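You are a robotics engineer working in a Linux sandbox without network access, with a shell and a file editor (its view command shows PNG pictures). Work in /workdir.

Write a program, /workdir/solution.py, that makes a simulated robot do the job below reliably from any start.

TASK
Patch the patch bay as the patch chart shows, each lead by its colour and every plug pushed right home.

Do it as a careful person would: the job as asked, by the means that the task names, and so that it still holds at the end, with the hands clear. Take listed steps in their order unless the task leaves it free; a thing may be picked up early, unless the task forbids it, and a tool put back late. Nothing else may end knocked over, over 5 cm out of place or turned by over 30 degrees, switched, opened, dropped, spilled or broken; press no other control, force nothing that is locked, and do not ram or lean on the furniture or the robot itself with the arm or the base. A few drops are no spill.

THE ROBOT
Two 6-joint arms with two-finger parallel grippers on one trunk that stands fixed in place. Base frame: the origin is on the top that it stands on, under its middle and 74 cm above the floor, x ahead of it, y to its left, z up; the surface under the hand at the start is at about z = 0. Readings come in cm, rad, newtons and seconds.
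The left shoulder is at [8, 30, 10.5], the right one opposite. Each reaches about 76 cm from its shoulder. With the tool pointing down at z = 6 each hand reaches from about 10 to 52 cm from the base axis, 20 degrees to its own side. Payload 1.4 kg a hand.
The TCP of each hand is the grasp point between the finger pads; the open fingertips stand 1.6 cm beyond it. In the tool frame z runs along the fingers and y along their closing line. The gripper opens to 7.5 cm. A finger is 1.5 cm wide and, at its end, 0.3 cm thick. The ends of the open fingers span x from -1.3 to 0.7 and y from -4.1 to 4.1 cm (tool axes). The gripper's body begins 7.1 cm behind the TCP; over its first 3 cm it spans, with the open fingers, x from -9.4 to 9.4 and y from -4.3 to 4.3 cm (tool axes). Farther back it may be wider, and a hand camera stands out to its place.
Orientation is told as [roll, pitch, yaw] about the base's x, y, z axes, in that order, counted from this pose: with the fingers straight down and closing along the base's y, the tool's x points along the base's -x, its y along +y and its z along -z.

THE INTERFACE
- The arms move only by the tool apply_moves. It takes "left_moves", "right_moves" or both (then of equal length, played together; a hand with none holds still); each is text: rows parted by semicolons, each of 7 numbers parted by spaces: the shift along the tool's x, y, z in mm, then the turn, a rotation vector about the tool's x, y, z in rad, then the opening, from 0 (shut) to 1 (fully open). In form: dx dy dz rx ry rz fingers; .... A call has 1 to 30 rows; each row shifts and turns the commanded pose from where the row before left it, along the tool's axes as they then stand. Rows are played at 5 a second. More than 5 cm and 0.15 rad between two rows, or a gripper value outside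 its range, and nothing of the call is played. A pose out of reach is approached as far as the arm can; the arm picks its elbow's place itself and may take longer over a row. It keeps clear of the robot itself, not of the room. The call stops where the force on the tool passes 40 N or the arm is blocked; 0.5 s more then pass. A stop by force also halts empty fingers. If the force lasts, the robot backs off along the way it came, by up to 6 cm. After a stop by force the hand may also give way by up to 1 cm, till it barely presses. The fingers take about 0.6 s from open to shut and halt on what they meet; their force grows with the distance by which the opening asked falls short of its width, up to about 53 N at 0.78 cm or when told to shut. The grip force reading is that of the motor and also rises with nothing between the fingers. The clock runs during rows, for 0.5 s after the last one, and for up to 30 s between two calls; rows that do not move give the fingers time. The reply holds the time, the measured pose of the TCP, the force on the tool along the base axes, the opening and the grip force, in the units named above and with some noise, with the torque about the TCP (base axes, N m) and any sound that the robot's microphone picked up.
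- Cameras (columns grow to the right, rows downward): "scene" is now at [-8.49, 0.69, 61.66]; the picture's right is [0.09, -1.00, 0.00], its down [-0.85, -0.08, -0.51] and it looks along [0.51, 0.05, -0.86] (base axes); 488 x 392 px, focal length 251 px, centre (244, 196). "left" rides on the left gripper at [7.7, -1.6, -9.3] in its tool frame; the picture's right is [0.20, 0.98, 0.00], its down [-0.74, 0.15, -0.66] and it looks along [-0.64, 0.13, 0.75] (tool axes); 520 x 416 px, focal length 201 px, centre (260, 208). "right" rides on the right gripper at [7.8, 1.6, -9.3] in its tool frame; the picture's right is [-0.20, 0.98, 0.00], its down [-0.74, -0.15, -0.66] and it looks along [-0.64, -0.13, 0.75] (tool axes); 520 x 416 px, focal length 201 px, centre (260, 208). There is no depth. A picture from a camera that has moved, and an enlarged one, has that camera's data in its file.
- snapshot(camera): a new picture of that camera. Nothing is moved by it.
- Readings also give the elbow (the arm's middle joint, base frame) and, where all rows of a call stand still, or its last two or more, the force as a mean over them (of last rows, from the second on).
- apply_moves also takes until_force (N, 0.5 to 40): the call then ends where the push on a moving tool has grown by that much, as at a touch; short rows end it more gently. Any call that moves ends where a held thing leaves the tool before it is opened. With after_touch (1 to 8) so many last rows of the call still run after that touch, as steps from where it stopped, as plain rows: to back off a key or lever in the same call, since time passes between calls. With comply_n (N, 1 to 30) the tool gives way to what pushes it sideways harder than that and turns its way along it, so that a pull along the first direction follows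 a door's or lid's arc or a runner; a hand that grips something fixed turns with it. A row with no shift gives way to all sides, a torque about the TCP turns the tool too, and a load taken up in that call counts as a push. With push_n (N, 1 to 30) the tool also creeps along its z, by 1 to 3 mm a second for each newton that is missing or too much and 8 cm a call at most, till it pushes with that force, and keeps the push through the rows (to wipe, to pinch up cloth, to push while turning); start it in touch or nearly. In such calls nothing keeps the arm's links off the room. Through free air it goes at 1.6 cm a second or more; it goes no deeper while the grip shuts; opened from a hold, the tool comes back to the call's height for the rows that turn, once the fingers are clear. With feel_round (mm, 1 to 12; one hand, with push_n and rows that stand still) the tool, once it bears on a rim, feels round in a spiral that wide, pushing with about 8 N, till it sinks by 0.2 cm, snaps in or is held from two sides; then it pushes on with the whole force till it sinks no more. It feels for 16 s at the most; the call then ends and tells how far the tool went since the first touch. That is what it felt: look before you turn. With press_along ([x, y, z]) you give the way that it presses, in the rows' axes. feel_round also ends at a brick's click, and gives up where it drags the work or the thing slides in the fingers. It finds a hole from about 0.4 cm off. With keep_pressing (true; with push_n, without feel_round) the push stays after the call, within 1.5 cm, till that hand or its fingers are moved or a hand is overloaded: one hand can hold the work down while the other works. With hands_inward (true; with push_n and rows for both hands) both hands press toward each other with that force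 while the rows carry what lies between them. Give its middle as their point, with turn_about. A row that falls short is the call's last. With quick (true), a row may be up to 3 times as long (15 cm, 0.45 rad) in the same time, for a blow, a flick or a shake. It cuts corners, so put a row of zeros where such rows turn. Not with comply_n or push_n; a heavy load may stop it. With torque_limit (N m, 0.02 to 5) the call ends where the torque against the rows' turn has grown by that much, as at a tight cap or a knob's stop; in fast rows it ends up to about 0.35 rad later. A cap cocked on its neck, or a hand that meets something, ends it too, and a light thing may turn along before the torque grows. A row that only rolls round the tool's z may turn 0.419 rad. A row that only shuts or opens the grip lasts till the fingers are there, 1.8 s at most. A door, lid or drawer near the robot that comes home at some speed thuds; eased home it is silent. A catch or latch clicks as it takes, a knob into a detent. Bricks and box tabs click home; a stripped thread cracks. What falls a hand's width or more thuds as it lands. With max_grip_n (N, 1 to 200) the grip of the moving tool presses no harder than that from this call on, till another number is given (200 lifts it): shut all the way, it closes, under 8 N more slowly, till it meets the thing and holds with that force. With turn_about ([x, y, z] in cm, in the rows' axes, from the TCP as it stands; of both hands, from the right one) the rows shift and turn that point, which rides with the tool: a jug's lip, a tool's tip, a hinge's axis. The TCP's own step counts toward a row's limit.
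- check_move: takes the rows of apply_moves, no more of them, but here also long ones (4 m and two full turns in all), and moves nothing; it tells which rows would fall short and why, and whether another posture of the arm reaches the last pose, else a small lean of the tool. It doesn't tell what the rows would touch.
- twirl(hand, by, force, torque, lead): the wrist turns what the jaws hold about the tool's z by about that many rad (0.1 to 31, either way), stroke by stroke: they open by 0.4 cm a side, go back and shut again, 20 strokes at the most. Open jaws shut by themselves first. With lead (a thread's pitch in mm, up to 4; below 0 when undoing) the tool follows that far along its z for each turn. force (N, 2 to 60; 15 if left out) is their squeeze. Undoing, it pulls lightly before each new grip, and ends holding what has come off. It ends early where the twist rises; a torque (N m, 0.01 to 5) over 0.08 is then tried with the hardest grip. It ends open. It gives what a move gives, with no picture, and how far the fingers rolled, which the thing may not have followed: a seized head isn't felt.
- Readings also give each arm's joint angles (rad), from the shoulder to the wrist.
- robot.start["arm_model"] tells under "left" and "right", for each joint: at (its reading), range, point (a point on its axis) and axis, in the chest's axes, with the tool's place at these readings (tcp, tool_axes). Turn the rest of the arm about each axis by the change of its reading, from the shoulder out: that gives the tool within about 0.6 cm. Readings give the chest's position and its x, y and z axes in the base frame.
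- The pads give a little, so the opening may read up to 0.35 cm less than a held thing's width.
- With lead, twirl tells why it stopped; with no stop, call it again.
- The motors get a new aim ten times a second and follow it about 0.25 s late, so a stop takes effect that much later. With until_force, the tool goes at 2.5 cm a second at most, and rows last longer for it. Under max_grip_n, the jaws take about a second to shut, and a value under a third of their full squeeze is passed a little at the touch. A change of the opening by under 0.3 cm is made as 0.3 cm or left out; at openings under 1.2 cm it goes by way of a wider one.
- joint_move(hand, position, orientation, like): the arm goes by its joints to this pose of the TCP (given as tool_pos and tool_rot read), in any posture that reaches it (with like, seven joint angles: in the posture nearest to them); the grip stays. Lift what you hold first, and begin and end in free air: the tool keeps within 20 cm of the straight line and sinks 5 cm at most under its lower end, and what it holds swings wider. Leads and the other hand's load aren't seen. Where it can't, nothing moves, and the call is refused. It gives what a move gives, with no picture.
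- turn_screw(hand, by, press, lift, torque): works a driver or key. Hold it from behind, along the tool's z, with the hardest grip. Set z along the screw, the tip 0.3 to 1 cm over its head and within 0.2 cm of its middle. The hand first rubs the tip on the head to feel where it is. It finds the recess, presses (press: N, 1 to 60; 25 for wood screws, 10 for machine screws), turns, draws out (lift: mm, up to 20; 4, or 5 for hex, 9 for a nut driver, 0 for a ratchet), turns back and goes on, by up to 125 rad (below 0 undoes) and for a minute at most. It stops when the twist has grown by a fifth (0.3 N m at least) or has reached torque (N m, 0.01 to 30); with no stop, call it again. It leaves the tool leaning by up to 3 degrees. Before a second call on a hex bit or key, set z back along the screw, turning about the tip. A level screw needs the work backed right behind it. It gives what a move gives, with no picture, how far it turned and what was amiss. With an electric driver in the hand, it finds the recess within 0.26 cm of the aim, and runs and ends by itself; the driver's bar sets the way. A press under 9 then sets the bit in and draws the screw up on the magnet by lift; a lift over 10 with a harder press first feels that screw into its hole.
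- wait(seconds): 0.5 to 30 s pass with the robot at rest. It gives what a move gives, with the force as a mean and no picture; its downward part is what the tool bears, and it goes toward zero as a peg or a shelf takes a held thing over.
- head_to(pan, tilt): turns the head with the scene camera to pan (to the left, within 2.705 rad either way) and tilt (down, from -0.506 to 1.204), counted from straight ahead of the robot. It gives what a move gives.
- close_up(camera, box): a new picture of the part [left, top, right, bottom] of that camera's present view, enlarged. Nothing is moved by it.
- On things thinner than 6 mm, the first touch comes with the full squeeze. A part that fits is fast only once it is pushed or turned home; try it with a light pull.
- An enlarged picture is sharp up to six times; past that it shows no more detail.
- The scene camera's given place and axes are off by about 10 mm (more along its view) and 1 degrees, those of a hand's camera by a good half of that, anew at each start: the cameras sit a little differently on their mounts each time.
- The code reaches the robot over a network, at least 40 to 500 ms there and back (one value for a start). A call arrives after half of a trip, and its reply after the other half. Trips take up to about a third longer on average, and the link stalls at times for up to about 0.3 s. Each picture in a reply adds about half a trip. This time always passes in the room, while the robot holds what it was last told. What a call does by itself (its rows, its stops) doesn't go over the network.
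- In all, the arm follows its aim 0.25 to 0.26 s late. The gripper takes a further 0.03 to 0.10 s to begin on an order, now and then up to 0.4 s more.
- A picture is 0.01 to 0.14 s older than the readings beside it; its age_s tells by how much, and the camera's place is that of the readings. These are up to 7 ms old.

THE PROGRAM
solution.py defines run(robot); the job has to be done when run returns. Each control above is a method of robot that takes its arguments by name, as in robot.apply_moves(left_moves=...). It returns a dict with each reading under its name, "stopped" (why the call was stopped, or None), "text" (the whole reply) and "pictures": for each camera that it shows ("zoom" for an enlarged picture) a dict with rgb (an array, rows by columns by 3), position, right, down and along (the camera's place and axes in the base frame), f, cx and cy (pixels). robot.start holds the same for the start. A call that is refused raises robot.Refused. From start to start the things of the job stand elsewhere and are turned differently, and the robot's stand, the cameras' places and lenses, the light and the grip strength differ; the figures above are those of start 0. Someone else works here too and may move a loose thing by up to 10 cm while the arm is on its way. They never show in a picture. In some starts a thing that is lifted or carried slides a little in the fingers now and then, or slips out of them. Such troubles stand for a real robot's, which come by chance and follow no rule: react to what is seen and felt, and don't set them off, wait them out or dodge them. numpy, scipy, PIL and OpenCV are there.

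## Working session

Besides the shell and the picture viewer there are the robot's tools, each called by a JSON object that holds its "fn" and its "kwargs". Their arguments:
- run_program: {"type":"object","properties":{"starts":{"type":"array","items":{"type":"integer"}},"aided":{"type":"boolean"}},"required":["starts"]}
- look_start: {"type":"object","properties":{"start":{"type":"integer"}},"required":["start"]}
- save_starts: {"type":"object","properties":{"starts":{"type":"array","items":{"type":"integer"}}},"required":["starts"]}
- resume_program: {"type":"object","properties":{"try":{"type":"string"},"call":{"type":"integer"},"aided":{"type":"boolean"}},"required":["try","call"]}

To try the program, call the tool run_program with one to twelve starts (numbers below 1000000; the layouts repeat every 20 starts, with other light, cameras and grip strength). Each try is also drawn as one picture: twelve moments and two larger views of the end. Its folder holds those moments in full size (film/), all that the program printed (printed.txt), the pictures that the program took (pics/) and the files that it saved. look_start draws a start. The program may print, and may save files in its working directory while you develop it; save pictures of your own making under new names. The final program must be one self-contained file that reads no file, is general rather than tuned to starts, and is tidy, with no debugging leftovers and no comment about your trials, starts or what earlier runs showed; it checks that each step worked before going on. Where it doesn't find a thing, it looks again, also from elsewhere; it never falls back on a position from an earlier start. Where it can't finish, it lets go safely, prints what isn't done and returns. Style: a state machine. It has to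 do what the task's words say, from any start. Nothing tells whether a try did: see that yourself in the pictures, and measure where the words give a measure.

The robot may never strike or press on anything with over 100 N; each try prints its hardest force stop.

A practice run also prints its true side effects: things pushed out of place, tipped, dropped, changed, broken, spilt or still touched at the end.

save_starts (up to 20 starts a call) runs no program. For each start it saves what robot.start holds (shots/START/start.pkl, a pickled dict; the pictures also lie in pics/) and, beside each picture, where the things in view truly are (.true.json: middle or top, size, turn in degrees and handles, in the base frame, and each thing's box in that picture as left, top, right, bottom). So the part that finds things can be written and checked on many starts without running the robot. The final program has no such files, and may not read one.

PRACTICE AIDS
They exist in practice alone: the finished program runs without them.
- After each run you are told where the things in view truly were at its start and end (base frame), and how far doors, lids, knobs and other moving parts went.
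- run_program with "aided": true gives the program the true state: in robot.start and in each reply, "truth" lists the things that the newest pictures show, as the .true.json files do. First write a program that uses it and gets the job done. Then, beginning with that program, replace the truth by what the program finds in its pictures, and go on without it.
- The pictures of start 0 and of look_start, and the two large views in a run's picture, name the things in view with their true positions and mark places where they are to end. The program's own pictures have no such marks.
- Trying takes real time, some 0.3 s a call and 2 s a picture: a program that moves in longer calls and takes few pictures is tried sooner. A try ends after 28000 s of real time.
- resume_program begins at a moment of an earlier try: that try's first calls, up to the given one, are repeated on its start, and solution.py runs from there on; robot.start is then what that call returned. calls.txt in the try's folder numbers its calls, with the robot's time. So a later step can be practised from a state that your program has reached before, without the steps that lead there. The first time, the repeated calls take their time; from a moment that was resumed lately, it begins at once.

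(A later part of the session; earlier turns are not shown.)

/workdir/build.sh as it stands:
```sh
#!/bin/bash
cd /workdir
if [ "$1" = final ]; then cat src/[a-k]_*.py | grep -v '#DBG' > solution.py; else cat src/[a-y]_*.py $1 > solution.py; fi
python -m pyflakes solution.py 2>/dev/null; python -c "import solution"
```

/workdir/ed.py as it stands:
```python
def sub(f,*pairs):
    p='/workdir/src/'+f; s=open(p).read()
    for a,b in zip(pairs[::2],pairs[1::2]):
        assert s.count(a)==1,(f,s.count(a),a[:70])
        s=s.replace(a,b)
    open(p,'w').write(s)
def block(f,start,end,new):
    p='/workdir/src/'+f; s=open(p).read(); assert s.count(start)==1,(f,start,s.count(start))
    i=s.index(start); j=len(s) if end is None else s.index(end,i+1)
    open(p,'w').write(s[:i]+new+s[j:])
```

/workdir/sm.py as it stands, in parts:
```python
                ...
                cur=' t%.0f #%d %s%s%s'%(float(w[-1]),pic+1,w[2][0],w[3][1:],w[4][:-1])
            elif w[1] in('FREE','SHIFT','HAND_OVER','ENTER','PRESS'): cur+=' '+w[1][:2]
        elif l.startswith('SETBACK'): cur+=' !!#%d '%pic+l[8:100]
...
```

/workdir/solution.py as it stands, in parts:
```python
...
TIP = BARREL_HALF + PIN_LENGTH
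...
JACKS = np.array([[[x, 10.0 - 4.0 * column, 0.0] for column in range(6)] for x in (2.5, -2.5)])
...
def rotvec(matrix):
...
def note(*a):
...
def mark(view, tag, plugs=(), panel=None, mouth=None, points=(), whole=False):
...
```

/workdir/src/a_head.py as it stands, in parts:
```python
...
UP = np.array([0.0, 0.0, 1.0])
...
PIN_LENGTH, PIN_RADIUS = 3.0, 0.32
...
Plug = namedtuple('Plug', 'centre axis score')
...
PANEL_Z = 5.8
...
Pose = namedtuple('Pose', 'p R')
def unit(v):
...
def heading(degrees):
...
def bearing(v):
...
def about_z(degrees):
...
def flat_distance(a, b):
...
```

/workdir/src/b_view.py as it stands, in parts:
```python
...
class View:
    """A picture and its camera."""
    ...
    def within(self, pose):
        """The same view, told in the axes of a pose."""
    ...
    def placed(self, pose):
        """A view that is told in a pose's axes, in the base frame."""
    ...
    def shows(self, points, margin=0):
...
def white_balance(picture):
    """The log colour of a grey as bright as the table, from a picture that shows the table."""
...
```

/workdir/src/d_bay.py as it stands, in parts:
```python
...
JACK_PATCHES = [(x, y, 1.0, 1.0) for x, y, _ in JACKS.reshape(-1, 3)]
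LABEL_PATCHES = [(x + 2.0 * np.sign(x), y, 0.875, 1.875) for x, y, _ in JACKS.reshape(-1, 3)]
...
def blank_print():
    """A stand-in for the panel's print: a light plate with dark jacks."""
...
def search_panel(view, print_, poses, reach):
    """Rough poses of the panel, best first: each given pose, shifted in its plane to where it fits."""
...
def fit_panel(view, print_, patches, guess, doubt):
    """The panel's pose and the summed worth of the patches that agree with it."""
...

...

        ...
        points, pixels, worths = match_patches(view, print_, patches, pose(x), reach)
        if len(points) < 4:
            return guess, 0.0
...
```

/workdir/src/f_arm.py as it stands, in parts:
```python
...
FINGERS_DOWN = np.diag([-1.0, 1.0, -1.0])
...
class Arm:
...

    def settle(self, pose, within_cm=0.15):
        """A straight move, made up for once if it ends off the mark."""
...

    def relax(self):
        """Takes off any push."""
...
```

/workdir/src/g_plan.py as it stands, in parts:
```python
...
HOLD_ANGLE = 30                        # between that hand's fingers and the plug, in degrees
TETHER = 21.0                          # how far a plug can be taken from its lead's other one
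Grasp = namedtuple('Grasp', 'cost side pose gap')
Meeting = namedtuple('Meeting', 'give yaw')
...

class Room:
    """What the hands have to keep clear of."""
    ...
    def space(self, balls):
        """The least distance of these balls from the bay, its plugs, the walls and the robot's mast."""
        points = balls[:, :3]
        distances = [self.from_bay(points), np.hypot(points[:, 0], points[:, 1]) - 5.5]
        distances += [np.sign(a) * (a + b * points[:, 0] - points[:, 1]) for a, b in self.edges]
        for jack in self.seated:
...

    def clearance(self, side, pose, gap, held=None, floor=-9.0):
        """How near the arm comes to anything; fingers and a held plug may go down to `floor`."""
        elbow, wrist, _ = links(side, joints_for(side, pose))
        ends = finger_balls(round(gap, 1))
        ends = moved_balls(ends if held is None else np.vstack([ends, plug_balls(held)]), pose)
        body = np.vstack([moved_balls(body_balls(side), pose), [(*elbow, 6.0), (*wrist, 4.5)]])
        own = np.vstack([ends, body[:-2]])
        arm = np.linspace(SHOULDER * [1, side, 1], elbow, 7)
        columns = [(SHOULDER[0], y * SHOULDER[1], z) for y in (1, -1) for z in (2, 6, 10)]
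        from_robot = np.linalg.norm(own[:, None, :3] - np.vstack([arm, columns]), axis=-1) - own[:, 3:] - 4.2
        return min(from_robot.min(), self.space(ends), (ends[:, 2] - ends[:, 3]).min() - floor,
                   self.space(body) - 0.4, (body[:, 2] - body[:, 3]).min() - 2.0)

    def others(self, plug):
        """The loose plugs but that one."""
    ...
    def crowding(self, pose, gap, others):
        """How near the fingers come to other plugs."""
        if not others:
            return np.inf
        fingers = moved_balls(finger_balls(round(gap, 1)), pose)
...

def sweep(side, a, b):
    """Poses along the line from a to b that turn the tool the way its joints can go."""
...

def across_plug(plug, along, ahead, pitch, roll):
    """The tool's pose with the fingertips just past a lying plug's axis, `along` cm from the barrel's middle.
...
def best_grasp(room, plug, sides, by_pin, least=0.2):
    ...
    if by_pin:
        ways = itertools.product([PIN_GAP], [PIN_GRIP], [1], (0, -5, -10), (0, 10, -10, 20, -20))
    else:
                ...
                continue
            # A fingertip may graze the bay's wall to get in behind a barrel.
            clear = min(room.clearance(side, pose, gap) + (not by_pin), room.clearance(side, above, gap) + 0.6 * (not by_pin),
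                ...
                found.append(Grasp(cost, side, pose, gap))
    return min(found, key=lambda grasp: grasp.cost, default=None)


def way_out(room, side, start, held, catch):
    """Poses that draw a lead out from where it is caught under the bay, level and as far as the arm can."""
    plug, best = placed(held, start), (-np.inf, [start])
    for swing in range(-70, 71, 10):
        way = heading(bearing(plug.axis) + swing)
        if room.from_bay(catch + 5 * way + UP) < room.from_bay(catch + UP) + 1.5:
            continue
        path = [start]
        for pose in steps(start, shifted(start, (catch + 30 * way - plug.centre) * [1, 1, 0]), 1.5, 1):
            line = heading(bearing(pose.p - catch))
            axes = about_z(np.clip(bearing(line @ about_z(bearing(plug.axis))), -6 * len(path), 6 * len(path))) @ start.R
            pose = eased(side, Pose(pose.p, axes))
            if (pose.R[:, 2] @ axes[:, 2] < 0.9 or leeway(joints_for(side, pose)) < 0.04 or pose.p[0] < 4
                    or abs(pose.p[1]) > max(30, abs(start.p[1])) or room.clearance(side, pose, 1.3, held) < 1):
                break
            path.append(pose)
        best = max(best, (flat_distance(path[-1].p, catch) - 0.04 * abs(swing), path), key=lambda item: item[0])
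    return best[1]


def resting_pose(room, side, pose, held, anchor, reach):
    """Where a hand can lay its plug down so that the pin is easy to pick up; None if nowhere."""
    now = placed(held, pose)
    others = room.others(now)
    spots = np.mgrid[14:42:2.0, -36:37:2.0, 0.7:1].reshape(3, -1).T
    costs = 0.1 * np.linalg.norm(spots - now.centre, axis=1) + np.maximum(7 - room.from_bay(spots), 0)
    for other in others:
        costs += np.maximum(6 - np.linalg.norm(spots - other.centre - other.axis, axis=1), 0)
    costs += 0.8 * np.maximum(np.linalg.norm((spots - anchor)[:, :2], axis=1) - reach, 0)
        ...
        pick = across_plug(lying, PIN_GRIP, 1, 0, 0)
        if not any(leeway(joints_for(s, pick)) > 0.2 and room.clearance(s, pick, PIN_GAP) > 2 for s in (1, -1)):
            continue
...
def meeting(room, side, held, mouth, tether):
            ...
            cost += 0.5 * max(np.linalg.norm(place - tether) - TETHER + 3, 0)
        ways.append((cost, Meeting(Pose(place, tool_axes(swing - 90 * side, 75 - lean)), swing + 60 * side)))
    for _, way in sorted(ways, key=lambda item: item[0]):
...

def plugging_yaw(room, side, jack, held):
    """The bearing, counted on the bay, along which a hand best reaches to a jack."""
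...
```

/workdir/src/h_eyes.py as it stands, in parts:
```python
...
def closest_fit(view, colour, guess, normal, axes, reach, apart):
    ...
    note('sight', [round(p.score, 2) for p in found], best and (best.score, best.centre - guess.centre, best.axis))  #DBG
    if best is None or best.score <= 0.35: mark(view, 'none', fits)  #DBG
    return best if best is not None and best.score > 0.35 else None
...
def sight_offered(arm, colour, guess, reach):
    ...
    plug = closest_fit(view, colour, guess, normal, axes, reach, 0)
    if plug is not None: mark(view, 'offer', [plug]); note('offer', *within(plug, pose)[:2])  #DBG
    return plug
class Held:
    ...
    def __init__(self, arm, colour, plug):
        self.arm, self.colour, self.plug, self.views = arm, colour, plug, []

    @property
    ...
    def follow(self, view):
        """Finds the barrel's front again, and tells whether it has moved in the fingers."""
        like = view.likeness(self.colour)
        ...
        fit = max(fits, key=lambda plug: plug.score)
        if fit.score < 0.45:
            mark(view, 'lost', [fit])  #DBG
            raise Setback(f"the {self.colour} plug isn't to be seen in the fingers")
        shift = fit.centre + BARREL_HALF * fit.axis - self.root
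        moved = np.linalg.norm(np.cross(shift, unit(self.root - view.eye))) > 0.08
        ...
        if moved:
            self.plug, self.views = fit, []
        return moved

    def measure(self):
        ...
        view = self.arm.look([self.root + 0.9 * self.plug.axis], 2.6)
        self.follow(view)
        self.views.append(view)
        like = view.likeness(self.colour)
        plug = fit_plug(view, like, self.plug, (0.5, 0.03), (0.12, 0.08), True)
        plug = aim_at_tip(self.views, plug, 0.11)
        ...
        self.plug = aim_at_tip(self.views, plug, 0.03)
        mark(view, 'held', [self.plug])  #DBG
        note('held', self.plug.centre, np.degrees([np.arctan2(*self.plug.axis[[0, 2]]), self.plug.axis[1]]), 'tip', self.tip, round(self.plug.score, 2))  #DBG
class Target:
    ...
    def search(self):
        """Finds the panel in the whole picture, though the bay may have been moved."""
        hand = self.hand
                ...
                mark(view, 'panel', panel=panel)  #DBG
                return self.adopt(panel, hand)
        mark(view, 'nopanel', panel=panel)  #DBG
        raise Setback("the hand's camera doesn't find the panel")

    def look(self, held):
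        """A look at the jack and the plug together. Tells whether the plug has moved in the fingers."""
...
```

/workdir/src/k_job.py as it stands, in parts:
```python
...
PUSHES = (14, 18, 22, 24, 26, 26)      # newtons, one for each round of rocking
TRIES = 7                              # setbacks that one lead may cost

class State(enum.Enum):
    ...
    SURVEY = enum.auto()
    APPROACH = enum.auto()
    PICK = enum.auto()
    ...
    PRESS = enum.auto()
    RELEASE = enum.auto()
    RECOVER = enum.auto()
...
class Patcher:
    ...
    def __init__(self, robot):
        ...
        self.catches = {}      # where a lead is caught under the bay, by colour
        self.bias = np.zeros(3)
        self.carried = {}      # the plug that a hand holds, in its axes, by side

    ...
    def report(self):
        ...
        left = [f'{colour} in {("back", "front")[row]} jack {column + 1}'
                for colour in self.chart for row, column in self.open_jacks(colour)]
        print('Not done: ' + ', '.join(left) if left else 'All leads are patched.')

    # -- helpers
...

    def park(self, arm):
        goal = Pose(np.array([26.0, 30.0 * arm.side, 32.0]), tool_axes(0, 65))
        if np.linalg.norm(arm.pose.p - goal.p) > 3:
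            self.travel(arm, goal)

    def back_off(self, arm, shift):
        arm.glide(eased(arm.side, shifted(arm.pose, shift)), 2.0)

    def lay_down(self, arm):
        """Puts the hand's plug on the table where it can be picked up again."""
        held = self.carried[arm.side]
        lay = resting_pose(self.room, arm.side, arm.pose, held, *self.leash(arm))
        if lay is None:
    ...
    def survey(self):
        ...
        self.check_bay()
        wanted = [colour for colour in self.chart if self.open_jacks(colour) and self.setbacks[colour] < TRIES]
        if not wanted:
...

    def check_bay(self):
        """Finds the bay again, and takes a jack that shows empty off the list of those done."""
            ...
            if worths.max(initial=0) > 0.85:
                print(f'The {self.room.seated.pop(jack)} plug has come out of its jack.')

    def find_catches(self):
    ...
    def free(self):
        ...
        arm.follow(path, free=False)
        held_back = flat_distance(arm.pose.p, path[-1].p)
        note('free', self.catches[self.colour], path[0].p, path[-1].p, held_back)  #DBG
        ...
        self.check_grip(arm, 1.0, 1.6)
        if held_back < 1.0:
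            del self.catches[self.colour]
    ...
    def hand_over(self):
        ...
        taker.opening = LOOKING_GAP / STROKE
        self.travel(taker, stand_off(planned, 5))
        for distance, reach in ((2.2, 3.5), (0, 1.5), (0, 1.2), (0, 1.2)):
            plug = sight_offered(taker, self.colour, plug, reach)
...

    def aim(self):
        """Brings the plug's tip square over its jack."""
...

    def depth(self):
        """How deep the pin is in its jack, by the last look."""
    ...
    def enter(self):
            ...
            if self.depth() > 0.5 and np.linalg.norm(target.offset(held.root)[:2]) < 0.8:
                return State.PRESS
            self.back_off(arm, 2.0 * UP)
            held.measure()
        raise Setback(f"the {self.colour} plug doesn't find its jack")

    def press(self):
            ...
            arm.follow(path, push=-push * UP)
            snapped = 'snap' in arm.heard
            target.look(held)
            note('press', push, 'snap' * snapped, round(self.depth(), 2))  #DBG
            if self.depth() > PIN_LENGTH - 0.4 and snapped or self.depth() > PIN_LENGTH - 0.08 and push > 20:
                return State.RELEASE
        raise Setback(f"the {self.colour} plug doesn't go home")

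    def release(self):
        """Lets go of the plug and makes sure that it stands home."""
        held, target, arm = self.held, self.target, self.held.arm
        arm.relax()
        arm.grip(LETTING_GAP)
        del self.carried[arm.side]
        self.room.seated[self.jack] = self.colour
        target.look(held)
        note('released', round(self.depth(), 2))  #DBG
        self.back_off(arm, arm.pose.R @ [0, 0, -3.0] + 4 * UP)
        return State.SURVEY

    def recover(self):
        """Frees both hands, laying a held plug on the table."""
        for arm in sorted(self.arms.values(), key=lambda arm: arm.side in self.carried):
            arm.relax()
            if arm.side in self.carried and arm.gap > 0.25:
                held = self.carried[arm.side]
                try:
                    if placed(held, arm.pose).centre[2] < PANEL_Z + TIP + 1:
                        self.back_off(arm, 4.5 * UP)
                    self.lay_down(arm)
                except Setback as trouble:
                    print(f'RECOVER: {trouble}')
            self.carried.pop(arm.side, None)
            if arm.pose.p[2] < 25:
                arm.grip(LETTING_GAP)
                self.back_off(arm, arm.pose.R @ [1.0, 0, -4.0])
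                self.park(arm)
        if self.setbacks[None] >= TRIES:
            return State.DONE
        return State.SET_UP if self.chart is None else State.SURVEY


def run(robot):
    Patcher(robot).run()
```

```bash
cd /workdir && python - <<'E'
from ed import *
block('g_plan.py',"    def clearance(self, side, pose","    def others",'''    def clearance(self, side, pose, gap, held=None, floor=-9.0):
        """How near the arm comes to anything; fingers and a held plug may go down to `floor`."""
        elbow, wrist, _ = links(side, joints_for(side, pose))
        ends = finger_balls(round(gap, 1))
        ends = moved_balls(ends if held is None else np.vstack([ends, plug_balls(held)]), pose)
        body = np.vstack([moved_balls(body_balls(side), pose), [(*elbow, 6.0), (*wrist, 4.5)]])
        shoulder = SHOULDER * [1, side, 1]
        upper_arm = np.linspace(shoulder + SHOULDER_OFFSET * unit((wrist - shoulder) * [1, 1, 0]), elbow, 12)
        robot = np.vstack([np.column_stack([upper_arm, np.full(12, 4.0)]), TRUNK])
        return min(apart(moved_balls(np.array([(7.8, -2.1 * side, -11.2, 2.3), (-3.0, 0, -5.3, 7.4)]), pose), robot),
                   self.space(ends), (ends[:, 2] - ends[:, 3]).min() - floor,
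                   self.space(body) - 0.4, (body[:, 2] - body[:, 3]).min() - 2.0)

''')
block('g_plan.py',"        if not others:\n            return np.inf","def sweep",'''        return min((apart(moved_balls(finger_balls(round(gap, 1)), pose), plug_balls(other)) for other in others), default=np.inf)


''')
sub('g_plan.py',"class Room:",'''def apart(balls, others):
    return (np.linalg.norm(balls[:, None, :3] - others[:, :3], axis=-1) - balls[:, 3:] - others[:, 3]).min()


class Room:''',
"Grasp = namedtuple","# Balls that the robot keeps its hands out of: the arms' feet and the mast.\nTRUNK = np.array([(2.9, y, 3.7, 9.8) for y in (30, -30)] + [(0, 0, z, 4.5) for z in range(4, 45, 4)])\nGrasp = namedtuple",
"""the bay, its plugs, the walls and the robot's mast.""","""the bay, its plugs and the walls.""",
"distances = [self.from_bay(points), np.hypot(points[:, 0], points[:, 1]) - 5.5]\n        distances += [np.sign(a)","distances = [self.from_bay(points)] + [np.sign(a)",
"swing + 60 * side)))","swing + 85 * side)))",
"[1], (0, -5, -10), (0, 10, -10, 20, -20))","[1], (0, 6, -6, -12), (0, 10, -10, 20, -20))")
block('g_plan.py',"            # A fingertip may graze","    return min(found",'''            # The fingertips touch the panel to take a plug from it, and may graze the wall to get in behind a barrel.
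            low = shifted(pose, UP * 1.2 * (plug.centre[2] > PANEL_Z))
            clear = min(room.clearance(side, low, gap), room.clearance(side, above, gap) + 0.4, room.crowding(pose, gap, others) + 0.5)
            if not by_pin and room.from_bay(pose.p) < 3:
                clear += 0.8
            if clear > least:
                cost = (0.03 * (abs(way[2]) + abs(way[3])) + 0.4 * (gap == TIGHT_GAP) - 4 * min(free, 0.25)
                        - 1.5 * min(clear, 1.6) + 0.02 * flat_distance(pose.p, SHOULDER * [1, side, 1]))
                found.append(Grasp(cost, side, pose, gap))
''')
block('g_plan.py',"def way_out","def resting_pose",'''def way_out(room, side, start, held, catch):
    """Poses that draw a lead out from where it is caught under the bay, as low and as far as the arm can."""
    plug, best = placed(held, start), (-np.inf, [start])
    for swing, rise in itertools.product(range(-75, 76, 15), (0, 0.25, 0.5, 0.8)):
        way = heading(bearing(plug.axis) + swing)
        outward = room.from_bay(catch + 5 * way + UP) - room.from_bay(catch + UP)
        if outward < 1.5:
            continue
        path, end = [start], catch + plug.centre[2] * UP + CABLE * unit(way + rise * UP)
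        for pose in steps(start, shifted(start, end - plug.centre), 1.8, 1):
            wanted = bearing((pose.p - catch) @ about_z(bearing(plug.axis)))
            axes = about_z(np.clip(wanted, -6 * len(path), 6 * len(path))) @ start.R
            pose = eased(side, Pose(pose.p, axes))
            if (pose.R[:, 2] @ axes[:, 2] < 0.9 or leeway(joints_for(side, pose)) < 0.04
                    or abs(pose.p[1]) > max(30, abs(start.p[1])) or room.clearance(side, pose, 1.3, held) < min(0.4 * len(path), 1.5)):
                break
            path.append(pose)
        merit = np.linalg.norm(path[-1].p - catch) - 0.03 * abs(swing) - 5 * rise + 0.8 * outward
        best = max(best, (merit, path), key=lambda item: item[0])
    return best[1]


''')
sub('g_plan.py',"TETHER = 21.0 ","CABLE = 32.0                           # how far a plug has to go to draw all of its lead along\nTETHER = 21.0 ",
"def resting_pose(room, side, pose, held, anchor, reach):\n    \"\"\"Where a hand can lay its plug down so that the pin is easy to pick up; None if nowhere.\"\"\"",
"def resting_pose(room, side, pose, held, pickers, anchor, reach):\n    \"\"\"Where a hand can lay its plug down so that one of the pickers can take its pin; None if nowhere.\"\"\"",
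"room.clearance(s, pick, PIN_GAP) > 2 for s in (1, -1)):","room.clearance(s, pick, PIN_GAP) > 3 for s in pickers):",
"    costs = 0.1 * np.linalg.norm(spots - now.centre, axis=1) + np.maximum(7 - room.from_bay(spots), 0)\n",
"    costs = 0.1 * np.linalg.norm(spots - now.centre, axis=1) + np.maximum(7 - room.from_bay(spots), 0)\n    costs += np.maximum(21 - np.hypot(spots[:, 0] - SHOULDER[0], np.abs(spots[:, 1]) - SHOULDER[1]), 0)\n",
"spots = np.mgrid[14:42:2.0","spots = np.mgrid[16:42:2.0")
block('g_plan.py',"def plugging_yaw",None,'''def plugging_way(room, arm, jack, held=HELD):
    """How well a hand reaches and sees a jack, and the bearing, counted on the bay, along which it does."""
    mouth = room.mouth(jack)
    empty = np.array([room.mouth(other) for other in np.ndindex(2, 6) if other not in room.seated])

    def merit(yaw):
        home, over, high = (over_jack(room.bay, jack, held, yaw, height) for height in (-PIN_LENGTH, 0.7, 4.0))
        free = min(leeway(joints_for(arm.side, pose)) for pose in (home, high))
        view = arm.lens.placed(over)
        sight = np.linspace(mouth, view.eye, 12)[2:8]
        unhidden = min((flat_distance(point, room.mouth(other)) for point in sight for other in room.seated), default=2.0)
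        return (10 * min(free, 0.35) - 10 * (free < 0.04) + 2 * min(room.clearance(arm.side, home, LETTING_GAP), 1.2)
                + 0.25 * min(view.shows(empty, 20).sum(), 7) + 1.5 * min(unhidden, 1.6) - 0.01 * abs(yaw + 15 * arm.side))

    return max((merit(yaw), yaw) for yaw in range(-55, 56, 5))


''')
sub('g_plan.py',"TETHER = 21.0 ","HELD = Plug(HOLD, np.array([np.sin(np.radians(HOLD_ANGLE)), 0, np.cos(np.radians(HOLD_ANGLE))]), 1.0)\nTETHER = 21.0 ")
E
cat > v/t7.py <<'E'
exec(open('/workdir/v/dev.py').read())
CH={'red':(0,2),'blue':(1,0),'yellow':(2,4),'green':(4,1),'white':(5,3)}
class R0: pass
for s in range(20):
    T=json.load(open(f'shots/{s}/pics/000_scene.true.json'))['things']
    rb=R0(); rb.start=pickle.load(open(f'shots/{s}/start.pkl','rb')); link=Link(rb); arms={1:Arm(link,'left'),-1:Arm(link,'right')}
    sc=load(f'shots/{s}/pics/000_scene'); v=View(sc,white_balance(sc))
    bay=search_panel(v,blank_print(),[Pose(np.array([32,0,PANEL_Z]),about_z(a)) for a in range(-45,46,3)],16)[0]
    room=Room(bay,[(60,0),(-90,0)])
    room.loose=[(t['name'].split()[0],Plug(np.array(t['centre'])-1.0*heading(t['yaw']-90),heading(t['yaw']-90),1)) for t in T if t['name'].endswith('plug')]
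    t0=time.time(); out=[]
    for col,p in room.loose:
        g=best_grasp(room,p,(1,-1),True); r=''; place,under=room.catch(p)
        if g is None or under>0:
            g=best_grasp(room,p,(1,-1),False); r='R'
            if g is not None and under>0:
                path=way_out(room,g.side,g.pose._replace(p=g.pose.p+2.5*UP),within(p,g.pose),place); r='F%.0f:%d,%d,%d/%d'%(under,*path[-1].p,np.linalg.norm(path[-1].p-place))
        out.append(col[0]+r+('X' if g is None else 'LR'[g.side<0].lower()))
    print(s,bay.p[:2].round(),round(bearing(bay.R[:,0])),' '.join(out),['%.1f/%d'%plugging_way(room,arms[sd],j) for sd,j in((-1,(0,0)),(-1,(1,0)),(-1,(0,1)),(1,(0,4)),(1,(0,5)))],'%.1f'%(time.time()-t0))
E
python v/t7.py
```

```text
0 [38.  0.] 0 rl rl bl bF8:3,12,18/34l yr yr gr gr wl wl ['-5.7/50', '8.6/35', '8.6/30', '8.7/-20', '5.6/-40'] 0.5
1 [39. -4.] -6 rl rl bl bl yF4:19,-27,21/31r yr gr gr wl wl ['8.1/30', '8.8/15', '8.8/15', '-5.0/-40', '-7.7/-15'] 0.4
2 [35. -1.] 9 rl rF4:18,29,24/35l bl bl yF7:0,-15,11/33r yF6:4,-11,24/34r gr gr wl wl ['8.8/15', '8.8/15', '8.8/15', '8.7/-25', '5.7/-55'] 0.9
3 [38. -0.] 12 rF10:-1,16,11/33l rF6:3,17,11/33l bl bl yF2:6,-17,18/34r yF4:3,-15,11/33r gr gr wl wl ['7.3/30', '8.8/15', '8.8/15', '8.0/-55', '-7.7/-15'] 1.1
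4 [36. -5.] -9 rl rl bl bl yF8:4,-16,14/27r yF4:17,-29,6/20r gr wl wr ['8.7/20', '8.8/15', '8.8/15', '7.4/-40', '-7.7/-15'] 0.5
5 [31. -1.] -3 rF2:13,24,22/33l rF10:-1,17,17/32l bl bl yF2:9,-20,14/25r yRr gRr wl wl ['8.7/20', '8.7/20', '8.8/15', '8.8/-15', '8.6/-20'] 0.7
6 [25. 10.] 15 rl rl bl bl yr yr gr gr wl ['-7.4/55', '7.8/45', '8.4/40', '8.8/-15', '8.8/-15'] 0.2
7 [39.  0.] -15 rF2:3,17,11/33l rF3:2,12,11/33l bl bl yF12:-1,-15,11/33r yr gr gr ['-7.7/15', '6.3/55', '7.9/55', '8.8/-15', '7.6/-30'] 0.9
8 [37.  1.] 9 rl rl bl bl yF8:55,-29,16/30r yRr gr gr wl ['5.9/35', '8.8/15', '8.8/15', '8.7/-20', '6.5/-45'] 0.4
9 [29.  7.] 12 rl rl bl bl yr yr gr gr wl wl ['-5.6/45', '8.5/40', '8.6/30', '8.8/-15', '8.8/-15'] 0.2
10 [30.  1.] -6 rl rl bl bl yr yr gr gr ['8.4/30', '8.7/25', '8.8/15', '8.8/-15', '8.8/-15'] 0.2
11 [30.  0.] -18 rl rl bl bl yr yr gr gr wRl wRl ['7.9/35', '8.5/40', '8.7/25', '8.8/-15', '8.8/-15'] 0.3
12 [33.  3.] 6 rl rl bRl bl yr yr gr gr ['6.4/50', '8.7/20', '8.8/15', '8.8/-15', '8.7/-20'] 0.2
13 [31. -0.] -3 rl rl bl bl yr yr gr gr wl ['8.7/20', '8.7/20', '8.8/15', '8.8/-15', '8.7/-20'] 0.2
14 [33. -1.] 15 rl rl bRl bl yr yr gr gr wl wl ['8.8/15', '8.8/15', '8.8/15', '8.7/-25', '6.9/-55'] 0.3
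15 [29. -6.] -6 rl rl bl bl yr yr gF4:19,-29,4/16r gr wl wl ['8.8/15', '8.8/15', '8.8/15', '8.7/-20', '6.4/-55'] 0.3
16 [31. -3.] 0 rl rl bl bl yr yr gr gr wRl wRl ['8.8/15', '8.8/15', '8.8/15', '8.7/-20', '7.0/-55'] 0.3
17 [29.  2.] 6 rl rl bRl bRl yr yr gr gr ['8.7/20', '8.8/15', '8.8/15', '8.8/-15', '8.7/-20'] 0.2
18 [34.  2.] 15 rl rl bF5:8,19,18/28l bF10:-4,16,18/34l yr yr gr gr wRl ['8.6/20', '8.8/15', '8.8/15', '8.7/-20', '8.1/-35'] 0.5
19 [36. -1.] 12 rl rl bl bl yF6:1,-16,11/33r yF8:2,-12,18/34r gr gr ['8.8/15', '8.8/15', '8.8/15', '8.6/-30', '4.6/-55'] 0.6
```

```bash
cd /workdir && python - <<'E'
from ed import *
sub('g_plan.py',"leeway(joints_for(side, pose)) < 0.04\n                    or abs","leeway(joints_for(side, pose)) < 0.04 or not 6 < pose.p[0] < 46\n                    or abs")
sub('d_bay.py',"if len(points) < 4:","if len(points) < 2:")
block('f_arm.py',"    def settle(","    def relax",'''    def swing_to(self, pose):
        """Goes to a pose in any posture that reaches it."""
        angles = Rotation.from_matrix(pose.R @ FINGERS_DOWN).as_euler('xyz')
        self.link.readings = self.link.robot.joint_move(hand=self.hand, position=list(pose.p), orientation=list(angles))
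        self.aim = self.pose

''')
sub('h_eyes.py',"self.arm, self.colour, self.plug, self.views = arm, colour, plug, []","self.arm, self.colour, self.plug, self.views = arm, colour, plug, []\n        self.seen = False      # whether the last look showed it",
"""        if fit.score < 0.45:
            mark(view, 'lost', [fit])  #DBG
            raise Setback(f"the {self.colour} plug isn't to be seen in the fingers")
""","""        self.seen = fit.score > 0.45
        if not self.seen:
            mark(view, 'lost', [fit], guess=self.plug, colour=self.colour); note('follow lost', fit.score)  #DBG
            return False
""",
"""        self.follow(view)
        self.views.append(view)""","""        self.follow(view)
        if not self.seen:
            return
        self.views.append(view)""",
"mark(view, 'held', [self.plug])","mark(view, 'held', [self.plug], colour=self.colour)",
"mark(view, 'offer', [plug]);","mark(view, 'offer', [plug], guess=guess, colour=colour);",
"mark(view, 'none', fits)","mark(view, 'none', fits, guess=guess, colour=colour)",
'''"""Finds the panel in the whole picture, though the bay may have been moved."""''','''"""Finds the panel in the whole picture, though the bay may have been moved. Tells whether it did."""''',
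"""                return self.adopt(panel, hand)
        mark(view, 'nopanel', panel=panel)  #DBG
        raise Setback("the hand's camera doesn't find the panel")
""","""                self.adopt(panel, hand)
                return True
        mark(view, 'nopanel', panel=panel)  #DBG
        return False
""")
block('h_eyes.py',"    def look(self, held):",None,'''    def look(self, held=None):
        """A look at the jack and a plug at it. Tells whether the panel is about where it was thought to be."""
        hand = self.hand
        inward = self.panel.p + self.panel.R @ (JACKS[self.jack] * [0, 0.7, 0])
        spots = (np.array([self.mouth, inward]) - hand.p) @ hand.R
        close = self.arm.look([*spots, HOLD + HELD.axis], 3.0)
        if held is not None:
            held.follow(close)
        patches = JACK_PATCHES + LABEL_PATCHES
        fits = [fit_panel(close.placed(hand), self.print_, patches, self.panel, (0.5, 0.015))]
        if fits[0][1] < 4:
            fits.append(fit_panel(self.arm.look().placed(hand), self.print_, patches, self.panel, (0.5, 0.015)))
        panel, worth = max(fits, key=lambda fit: fit[1])
        shift = np.linalg.norm(panel.p + panel.R @ JACKS[self.jack] - self.mouth)
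        found = worth > 1.4 and shift < 0.3 * worth
        if found:
            self.adopt(panel, hand)
        mark(close.placed(self.hand), 'jack', [placed(held.plug, self.hand)] if held else [], self.panel, self.mouth, colour=held and held.colour)  #DBG
        note('jack', found, round(worth, 1), round(shift, 2), *(('tip', self.offset(held.tip), 'root', self.offset(held.root)) if held else ()), 'skew', np.degrees(rotvec(self.skew)))  #DBG
        return found


''')
sub('h_eyes.py','''"""Finds the barrel's front again, and tells whether it has moved in the fingers."""''','''"""Finds the barrel's front again, which may have moved in the fingers."""''',
"fit.score)  #DBG\n            return False","fit.score)  #DBG\n            return",
"self.plug, self.views = fit, []\n        return moved","self.plug, self.views = fit, []")

sub('k_job.py',"    APPROACH = enum.auto()","    SEARCH = enum.auto()\n    APPROACH = enum.auto()","    RELEASE = enum.auto()","    REGRIP = enum.auto()\n    RELEASE = enum.auto()\n    RESEAT = enum.auto()",
"TRIES = 7 ","LOOKOUTS = ((40, 25, -75), (20, 14, -10), (26, 30, 0))      # x, y and bearing from which the left hand looks round\nTRIES = 7 ",
"        self.bias = np.zeros(3)\n        self.carried","        self.proud = set()     # jacks whose plug is in, but not known to be home\n        self.regrips = 0\n        self.bias = np.zeros(3)\n        self.carried",
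"for row, column in self.open_jacks(colour)]\n","for row, column in self.open_jacks(colour)]\n        left += [f'the plug in {(\"back\", \"front\")[row]} jack {column + 1} pushed home' for row, column in self.proud]\n",
"""    def park(self, arm):
        goal = Pose(np.array([26.0, 30.0 * arm.side, 32.0]), tool_axes(0, 65))
        if np.linalg.norm(arm.pose.p - goal.p) > 3:
            self.travel(arm, goal)
""","""    def park(self, arm):
        if np.linalg.norm(arm.pose.p - parked(arm.side).p) > 3:
            self.travel(arm, parked(arm.side))

    def pickers(self, colour):
        \"\"\"The sides that may pick a lead's next plug: those whose other hand reaches its jack well.\"\"\"
        merits = {side: plugging_way(self.room, self.arms[-side], self.open_jacks(colour)[0])[0] for side in self.arms}
        return [side for side in merits if merits[side] > max(merits.values()) - 1.8]
""",
"resting_pose(self.room, arm.side, arm.pose, held, *self.leash(arm))","resting_pose(self.room, arm.side, arm.pose, held, self.pickers(self.colour), *self.leash(arm))")
sub('g_plan.py',"def across_plug","def parked(side):\n    return Pose(np.array([26.0, 30.0 * side, 32.0]), tool_axes(0, 65))\n\n\ndef across_plug")
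block('k_job.py',"        wanted = [colour for colour in self.chart","    def check_bay",'''        for self.jack in self.proud:
            if self.setbacks[self.room.seated[self.jack]] < TRIES:
                self.colour = self.room.seated[self.jack]
                return State.RESEAT
        wanted = [colour for colour in self.chart if self.open_jacks(colour) and self.setbacks[colour] < TRIES]
        if not wanted:
            return State.DONE
        views = [self.head.look(np.array([[x, y * side, 0] for x in (8, 50) for y in (-4, 50)])) for side in (1, -1)]
        self.room.loose = [(colour, plug) for colour in self.chart if self.open_jacks(colour) for plug in best_apart(
            [plug for view in views for plug in lying_plugs(view, self.room, colour)])[:len(self.open_jacks(colour))]]
        for view in views: mark(view, 'survey', [p for _, p in self.room.loose], whole=True)  #DBG
        note('loose', [(c[0], p.centre.round(1).tolist(), round(bearing(p.axis)), round(p.score, 2)) for c, p in self.room.loose])  #DBG
        self.find_catches()
        if self.choose(wanted):
            return State.APPROACH
        self.colour = min(wanted, key=lambda colour: self.setbacks[colour])
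        return State.SEARCH

    def choose(self, wanted):
        """Settles on a loose plug and a hand for it: caught leads first, then half-done ones, then near ones."""
        choices = []
        for colour in wanted:
            caught, pickers = colour in self.catches, self.pickers(colour)
            for plug, by_pin in itertools.product([plug for other, plug in self.room.loose if other == colour], {False, not caught}):
                grasp = best_grasp(self.room, plug, pickers if by_pin else self.arms, by_pin)
                if grasp is None:
                    continue
                cost = grasp.cost + self.setbacks[colour] + 12 * max(0.6 - plug.score, 0)
                if caught:
                    cost += 0.3 * flat_distance(plug.centre, self.catches[colour]) - 12
                else:
                    cost += 2.5 * (not by_pin) + 4 * len(self.open_jacks(colour)) + 0.06 * abs(plug.centre[1])
                choices.append((cost, colour, plug, by_pin, self.arms[grasp.side]))
        if choices:
            _, self.colour, self.plug, self.by_pin, self.giver = min(choices, key=lambda choice: choice[0])
            self.jack = self.open_jacks(self.colour)[0]
        return bool(choices)

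    def search(self):
        """Looks for a plug with the hands' cameras, which also see behind the bay and under the leads."""
        for arm in self.arms.values():
            for x, y, yaw in LOOKOUTS:
                self.travel(arm, eased(arm.side, Pose(np.array([x, y * arm.side, 15.0]), tool_axes(yaw * arm.side, 0))))
                view = arm.look().placed(arm.pose)
                self.room.loose = [(colour, plug) for colour, plug in self.room.loose if colour != self.colour]
                self.room.loose += [(self.colour, plug) for plug in lying_plugs(view, self.room, self.colour)[:2]]
                mark(view, 'search', [p for _, p in self.room.loose])  #DBG
                if self.choose([self.colour]):
                    if self.giver is not arm:
                        self.park(arm)
                    return State.APPROACH
            self.park(arm)
        raise Setback(f'no {self.colour} plug is in view and within reach')

''')
sub('k_job.py',"held_back = flat_distance(arm.pose.p, path[-1].p)","held_back = np.linalg.norm(arm.pose.p - path[-1].p)","if held_back < 1.0:","if held_back < 1.3:",
"print(f'The {self.room.seated.pop(jack)} plug has come out of its jack.')","print(f'The {self.room.seated.pop(jack)} plug has come out of its jack.')\n                self.proud.discard(jack)",
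"self.travel(taker, stand_off(planned, 5))\n        for distance, reach in ((2.2, 3.5), (0, 1.5), (0, 1.2), (0, 1.2)):","self.travel(taker, stand_off(planned, 5))\n        for distance, reach in ((2.2, 3.5), (0, 1.5), (0, 1.2), (0, 1.2)):")
block('k_job.py',"    def aim(self):","    def depth",'''    def find_jack(self, holding):
        """Finds the panel from a little way off, then takes the hand over the jack."""
        held, target, arm = self.held, self.target, self.held.arm
        for back in (7, 10, 4, 13):
            self.yaw = plugging_way(self.room, arm, self.jack, held.plug)[1]
            aside = -back * heading(self.yaw) @ target.panel.R.T
            self.travel(arm, eased(arm.side, target.pose(held.plug, self.yaw, 4.5, aside)))
            if holding:
                held.measure()
                self.carried[arm.side] = held.plug
            expected = target.mouth
            if not target.search():
                continue
            self.room.bay = level_pose(target.panel)
            if flat_distance(target.mouth, expected) < 4:
                self.travel(arm, target.pose(held.plug, self.yaw, 2.6))
                return
        raise Setback("the hand's camera doesn't find the panel")

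    def aim(self):
        """Brings the plug's tip square over its jack."""
        self.find_jack(holding=True)
        self.held.measure()
        if not self.held.views:
            raise Setback(f"the {self.colour} plug isn't to be seen in the fingers")
        return State.ENTER

    def come_down(self):
        """Lowers the tip to just over the jack, setting it right on the way."""
        held, target, arm = self.held, self.target, self.held.arm
        for _ in range(5):
            if not target.look(held):
                self.find_jack(holding=True)
                continue
            off = target.offset(held.tip)
            if not held.views:
                arm.glide(target.pose(held.plug, self.yaw, 2.0), 1.0)
                held.measure()
            elif np.linalg.norm(off[:2]) < 0.22 and off[2] < 1.1:
                return
            arm.follow(steps(arm.pose, target.pose(held.plug, self.yaw, 1.4), 0.8, 0.05)
                       + [target.pose(held.plug, self.yaw, height) for height in (1.0, 0.7)])

''')
sub('k_job.py',"""< 0.8:
                return State.PRESS
            self.back_off(arm, 2.0 * UP)
""","""< 0.8:
                self.room.seated[self.jack], self.regrips = self.colour, 0
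                self.proud.add(self.jack)
                del self.carried[arm.side]
                return State.PRESS
            self.back_off(arm, 2.5 * UP)
""")
block('k_job.py',"            snapped = 'snap' in arm.heard","def run(robot)",'''            snapped = 'snap' in arm.heard
            seen = target.look(held) and held.seen
            note('press', push, 'snap' * snapped, round(self.depth(), 2))  #DBG
            if snapped and self.depth() > PIN_LENGTH - 0.4 or seen and push > 20 and self.depth() > PIN_LENGTH - 0.08:
                return State.RELEASE
            if arm.gap < 0.9 or (held.plug.centre - HOLD) @ held.plug.axis < -0.6:
                break
        return State.REGRIP

    def regrip(self):
        """Takes a new hold on the plug that stands in its jack, as it may have slid in the fingers."""
        held, target, arm = self.held, self.target, self.held.arm
        self.regrips += 1
        if self.regrips > 2:
            raise Setback(f"the {self.colour} plug doesn't go home")
        arm.relax()
        arm.grip(LETTING_GAP)
        target.look(held)
        depth = np.clip(self.depth(), 0.8, PIN_LENGTH)
        arm.glide(target.pose(HELD, self.yaw, 0.2 - depth), 0.6)
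        arm.grip(0)
        self.check_grip(arm, 1.1, 1.5)
        standing = Plug(target.mouth + (TIP - depth) * UP, -UP, 1.0)
        held.plug = within(standing, target.hand)
        target.look(held)
        return State.PRESS

    def release(self):
        """Lets go of the plug and makes sure that it stands home."""
        held, target, arm = self.held, self.target, self.held.arm
        arm.relax()
        arm.grip(LETTING_GAP)
        seen = target.look(held) and held.seen
        note('released', round(self.depth(), 2))  #DBG
        if seen and self.depth() < PIN_LENGTH - 0.35:
            return State.REGRIP
        self.proud.remove(self.jack)
        self.back_off(arm, arm.pose.R @ [0, 0, -3.0] + 4 * UP)
        return State.SURVEY

    def reseat(self):
        """Comes down with open fingers round a plug that was left proud of its jack."""
        arm = max(self.arms.values(), key=lambda arm: plugging_way(self.room, arm, self.jack)[0])
        arm.opening, self.regrips = LETTING_GAP / STROKE, 0
        self.held, self.target = Held(arm, self.colour, HELD), Target(arm, self.room, self.print_, self.jack)
        self.find_jack(holding=False)
        if not self.target.look():
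            raise Setback("the hand's camera has lost the panel")
        arm.glide(self.target.pose(HELD, self.yaw, -2.0), 0.8)
        return State.REGRIP

    def recover(self):
        """Frees both hands. A plug that is in its jack stays there; any other is laid on the table."""
        for arm in sorted(self.arms.values(), key=lambda arm: arm.side in self.carried):
            self.attempt(arm.relax)
            if arm.side in self.carried and arm.gap > 0.25:
                if self.room.from_bay(placed(self.carried[arm.side], arm.pose).centre) < TIP + 1:
                    self.attempt(self.back_off, arm, 4.5 * UP)
                self.attempt(self.lay_down, arm)
            self.carried.pop(arm.side, None)
            if np.linalg.norm(arm.pose.p - parked(arm.side).p) > 3:
                self.attempt(arm.grip, LETTING_GAP)
                outward = heading(bearing(arm.pose.p - SHOULDER * [1, arm.side, 1]))
                if not self.attempt(self.back_off, arm, arm.pose.R @ [0.5, 0, -5.0]):
                    self.attempt(self.back_off, arm, 5 * outward + 2 * UP)
                if not self.attempt(self.park, arm):
                    self.attempt(arm.swing_to, parked(arm.side))
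        if self.setbacks[None] >= TRIES:
            return State.DONE
        return State.SET_UP if self.chart is None else State.SURVEY

    def attempt(self, action, *arguments):
        """Tells whether an action worked."""
        try:
            action(*arguments)
        except (Setback, self.link.robot.Refused) as trouble:
            print(f'RECOVER: {trouble}')
            note('NOTE recover', action.__name__, str(trouble)[:50])  #DBG
            return False
        return True


''')
E
cat > t.py <<'E'
_survey=Patcher.survey
def _s(self):
    if len(self.room.seated)>=10 and not self.proud: return _survey(self)
    if sum(self.setbacks.values())>=6 or self.link.readings['clock']>1100: return State.DONE
    return _survey(self)
Patcher.survey=_s
print=lambda *a:None
E
sed -i "s/'HAND_OVER','ENTER','PRESS')/'HAND_OVER','ENTER','PRESS','REGRIP','RESEAT','SEARCH')/; s/cur+=' '+w\[1\]\[:2\]/cur+=' '+w[1][:2]+w[1][2]*(w[1][0]=='R')/" sm.py
./build.sh t.py; grep -n "def test\|room.bay = \|def space" -A0 solution.py
```

```text
887:    def space(self, balls):
--
1620:        self.room.bay = level_pose(panel)
--
1790:            self.room.bay = level_pose(target.panel)
```

{"fn": "run_program", "kwargs": {"starts": [0,1,10,13]}}

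```text
start 0: the program ran to its end; ended at 771 s after 485 calls; force stops 1, the hardest at 40 N; side effects: none; picture: runs/031_start0/film.png
truly, at the start (base frame, cm): red lead middle [45.4, 23.0, 0.3]; red plug middle [35.0, 24.9, 0.7], turned -80.0 degrees; red plug middle [35.7, 20.6, 0.7], turned -80.0 degrees; blue lead middle [33.9, 16.0, 0.3]; blue plug middle [24.6, 23.0, 0.7], turned -116.0 degrees; blue plug middle [22.7, 19.1, 0.7], turned -116.0 degrees; yellow lead middle [27.5, -20.2, 0.3]; yellow plug middle [16.5, -16.4, 0.7], turned -98.0 degrees; yellow plug middle [15.9, -20.7, 0.7], turned -98.0 degrees; green lead middle [40.2, -30.8, 0.3]; green plug middle [29.1, -27.3, 0.7], turned -97.0 degrees; green plug middle [28.6, -31.6, 0.7], turned -97.0 degrees; white lead middle [43.0, 34.5, 0.3]; white plug middle [33.2, 40.7, 0.7], turned -111.0 degrees; white plug middle [31.6, 36.6, 0.7], turned -111.0 degrees; tailpiece middle [43.1, -39.0, 0.7], turned -90.0 degrees
truly, at the end (base frame, cm): red lead middle [39.5, 4.3, 12.5]; red plug middle [32.2, 2.1, 6.7], turned 116.0 degrees; blue lead middle [36.6, 4.7, 14.3]; blue plug middle [32.3, 10.1, 6.4], turned 126.0 degrees; blue plug middle [37.2, 6.1, 6.4], turned 132.0 degrees; yellow lead middle [39.3, -1.9, 9.1]; yellow plug middle [32.1, -5.9, 6.4], turned 78.0 degrees; yellow plug middle [37.2, 2.0, 6.4], turned -140.0 degrees; green lead middle [38.9, -0.6, 12.2]; green plug middle [32.2, 6.1, 6.4], turned 69.0 degrees; white lead middle [24.9, -1.1, 4.0]; white plug middle [19.6, -13.1, 0.7], turned 136.0 degrees; white plug middle [19.1, -2.9, 0.7], turned 176.0 degrees; guitar bridge middle [30.5, -39.0, 0.7], turned -90.0 degrees; pickup ring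 middle [30.5, -45.3, 0.5], turned -90.0 degrees; tailpiece middle [43.1, -39.0, 0.7], turned -90.0 degrees

start 1: the program ran to its end; ended at 733 s after 425 calls; force stops 0; side effects: none; picture: runs/031_start1/film.png
truly, at the start (base frame, cm): red lead middle [49.3, 16.9, 0.3]; red plug middle [38.4, 20.9, 0.7], turned -99.0 degrees; red plug middle [37.7, 16.5, 0.7], turned -99.0 degrees; blue lead middle [35.7, 20.7, 0.3]; blue plug middle [24.4, 23.4, 0.7], turned -92.0 degrees; blue plug middle [24.3, 19.0, 0.7], turned -92.0 degrees; yellow lead middle [44.9, -23.4, 0.3]; yellow plug middle [34.0, -21.5, 0.7], turned -69.0 degrees; yellow plug middle [35.5, -25.6, 0.7], turned -69.0 degrees; green lead middle [39.1, -36.0, 0.3]; green plug middle [28.8, -30.7, 0.7], turned -106.0 degrees; green plug middle [27.6, -34.9, 0.7], turned -106.0 degrees; white lead middle [51.6, 33.1, 0.3]; white plug middle [40.1, 34.3, 0.7], turned -85.0 degrees; white plug middle [40.5, 29.9, 0.7], turned -85.0 degrees; tailpiece middle [43.1, -44.0, 0.7], turned -90.0 degrees
truly, at the end (base frame, cm): red lead middle [37.5, 2.2, 8.3]; red plug middle [35.3, -0.9, 6.4], turned 101.0 degrees; red plug middle [41.2, 6.4, 6.4], turned 105.0 degrees; blue lead middle [43.4, 4.9, 9.1]; blue plug middle [40.7, 2.5, 6.4], turned -30.0 degrees; blue plug middle [36.2, 7.1, 6.4], turned 115.0 degrees; yellow lead middle [25.9, 3.9, 2.5]; yellow plug middle [25.5, -4.7, 0.7], turned 36.0 degrees; yellow plug middle [18.9, -1.4, 0.7], turned -33.0 degrees; green lead middle [38.6, -6.0, 8.4]; green plug middle [35.7, 3.1, 6.4], turned 57.0 degrees; green plug middle [30.6, -18.9, 2.5], turned -15.0 degrees; white lead middle [27.5, 3.0, 3.7]; white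 plug middle [42.7, 3.8, 6.5], turned -88.0 degrees; white plug middle [22.1, -3.4, 1.1], turned -13.0 degrees; guitar bridge middle [30.5, -44.0, 0.7], turned -90.0 degrees

start 10: the program ran to its end; ended at 321 s after 242 calls; force stops 0; side effects: none; picture: runs/031_start10/film.png
truly, at the start (base frame, cm): red lead middle [46.1, 25.8, 0.5]; red plug middle [38.9, 23.5, 0.7], turned -72.0 degrees; red plug middle [40.2, 19.3, 0.7], turned -72.0 degrees; blue lead middle [36.6, 28.6, 0.3]; blue plug middle [25.8, 32.8, 0.7], turned -100.0 degrees; blue plug middle [25.0, 28.5, 0.7], turned -100.0 degrees; yellow lead middle [51.0, -19.5, 0.3]; yellow plug middle [39.5, -17.6, 0.7], turned -89.0 degrees; yellow plug middle [39.6, -22.0, 0.7], turned -89.0 degrees; green lead middle [31.2, -25.0, 0.3]; green plug middle [21.0, -19.5, 0.7], turned -107.0 degrees; green plug middle [19.7, -23.7, 0.7], turned -107.0 degrees; white lead middle [28.4, 46.1, 0.3]; tailpiece middle [43.1, -39.0, 0.7], turned -90.0 degrees; guitar bridge middle [30.5, -39.0, 0.7], turned -90.0 degrees; pickup ring middle [42.7, -45.3, 0.5], turned -90.0 degrees
truly, at the end (base frame, cm): red lead middle [46.1, 25.8, 0.5]; red plug middle [38.9, 23.5, 0.7], turned -72.0 degrees; red plug middle [40.2, 19.3, 0.7], turned -72.0 degrees; blue lead middle [36.6, 28.6, 0.3]; blue plug middle [25.8, 32.8, 0.7], turned -100.0 degrees; blue plug middle [25.0, 28.5, 0.7], turned -100.0 degrees; yellow lead middle [51.0, -19.5, 0.3]; yellow plug middle [39.5, -17.6, 0.7], turned -89.0 degrees; yellow plug middle [39.6, -22.0, 0.7], turned -89.0 degrees; green lead middle [36.4, 4.2, 7.6]; green plug middle [28.8, 7.0, 6.4], turned 52.0 degrees; green plug middle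 [34.6, -5.4, 6.6], turned 91.0 degrees; white lead middle [28.4, 46.1, 0.3]; white plug middle [17.1, 42.7, 0.7], turned -53.0 degrees; white plug middle [19.7, 39.2, 0.7], turned -53.0 degrees; guitar bridge middle [30.5, -39.0, 0.7], turned -90.0 degrees

start 13: the program ran to its end; ended at 640 s after 445 calls; force stops 2, the hardest at 40 N; side effects: none; picture: runs/031_start13/film.png
truly, at the start (base frame, cm): red lead middle [52.8, 15.9, 0.3]; red plug middle [43.6, 23.0, 0.7], turned -117.0 degrees; red plug middle [41.6, 19.1, 0.7], turned -117.0 degrees; blue lead middle [33.7, 28.6, 0.3]; blue plug middle [22.2, 30.2, 0.7], turned -87.0 degrees; blue plug middle [22.4, 25.8, 0.7], turned -87.0 degrees; yellow lead middle [43.3, -21.1, 0.3]; yellow plug middle [34.9, -17.9, 0.7], turned -125.0 degrees; yellow plug middle [32.4, -21.5, 0.7], turned -125.0 degrees; green lead middle [29.2, -33.6, 0.3]; green plug middle [21.0, -25.6, 0.7], turned -127.0 degrees; green plug middle [18.3, -29.1, 0.7], turned -127.0 degrees; white lead middle [34.4, 38.1, 0.3]; white plug middle [22.9, 36.7, 0.7], turned -94.0 degrees; tailpiece middle [43.1, -39.0, 0.7], turned -90.0 degrees; guitar bridge middle [30.5, -39.0, 0.7], turned -90.0 degrees
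truly, at the end (base frame, cm): red lead middle [33.2, -1.0, 5.9]; red plug middle [26.6, 3.5, 6.4], turned 112.0 degrees; blue lead middle [32.9, 9.8, 8.8]; blue plug middle [31.7, 7.4, 6.4], turned 29.0 degrees; blue plug middle [26.8, 11.5, 6.4], turned 113.0 degrees; yellow lead middle [32.8, -0.1, 9.3]; yellow plug middle [31.6, 3.4, 6.4], turned -154.0 degrees; yellow plug middle [26.4, -4.5, 6.4], turned 59.0 degrees; green lead middle [34.2, 9.3, 6.7]; green plug middle [26.7, 7.5, 6.4], turned 60.0 degrees; white lead middle [24.8, -14.5, 4.3]; white plug middle [14.7, -0.3, 0.8], turned -125.0 degrees; white plug middle [24.8, -23.2, 0.7], turned -123.0 degrees; guitar bridge middle [30.5, -39.0, 0.7], turned -90.0 degrees; pickup ring middle [30.5, -45.3, 0.5], turned -90.0 degrees; tailpiece middle [43.1, -39.0, 0.7], turned -90.0 degrees
```

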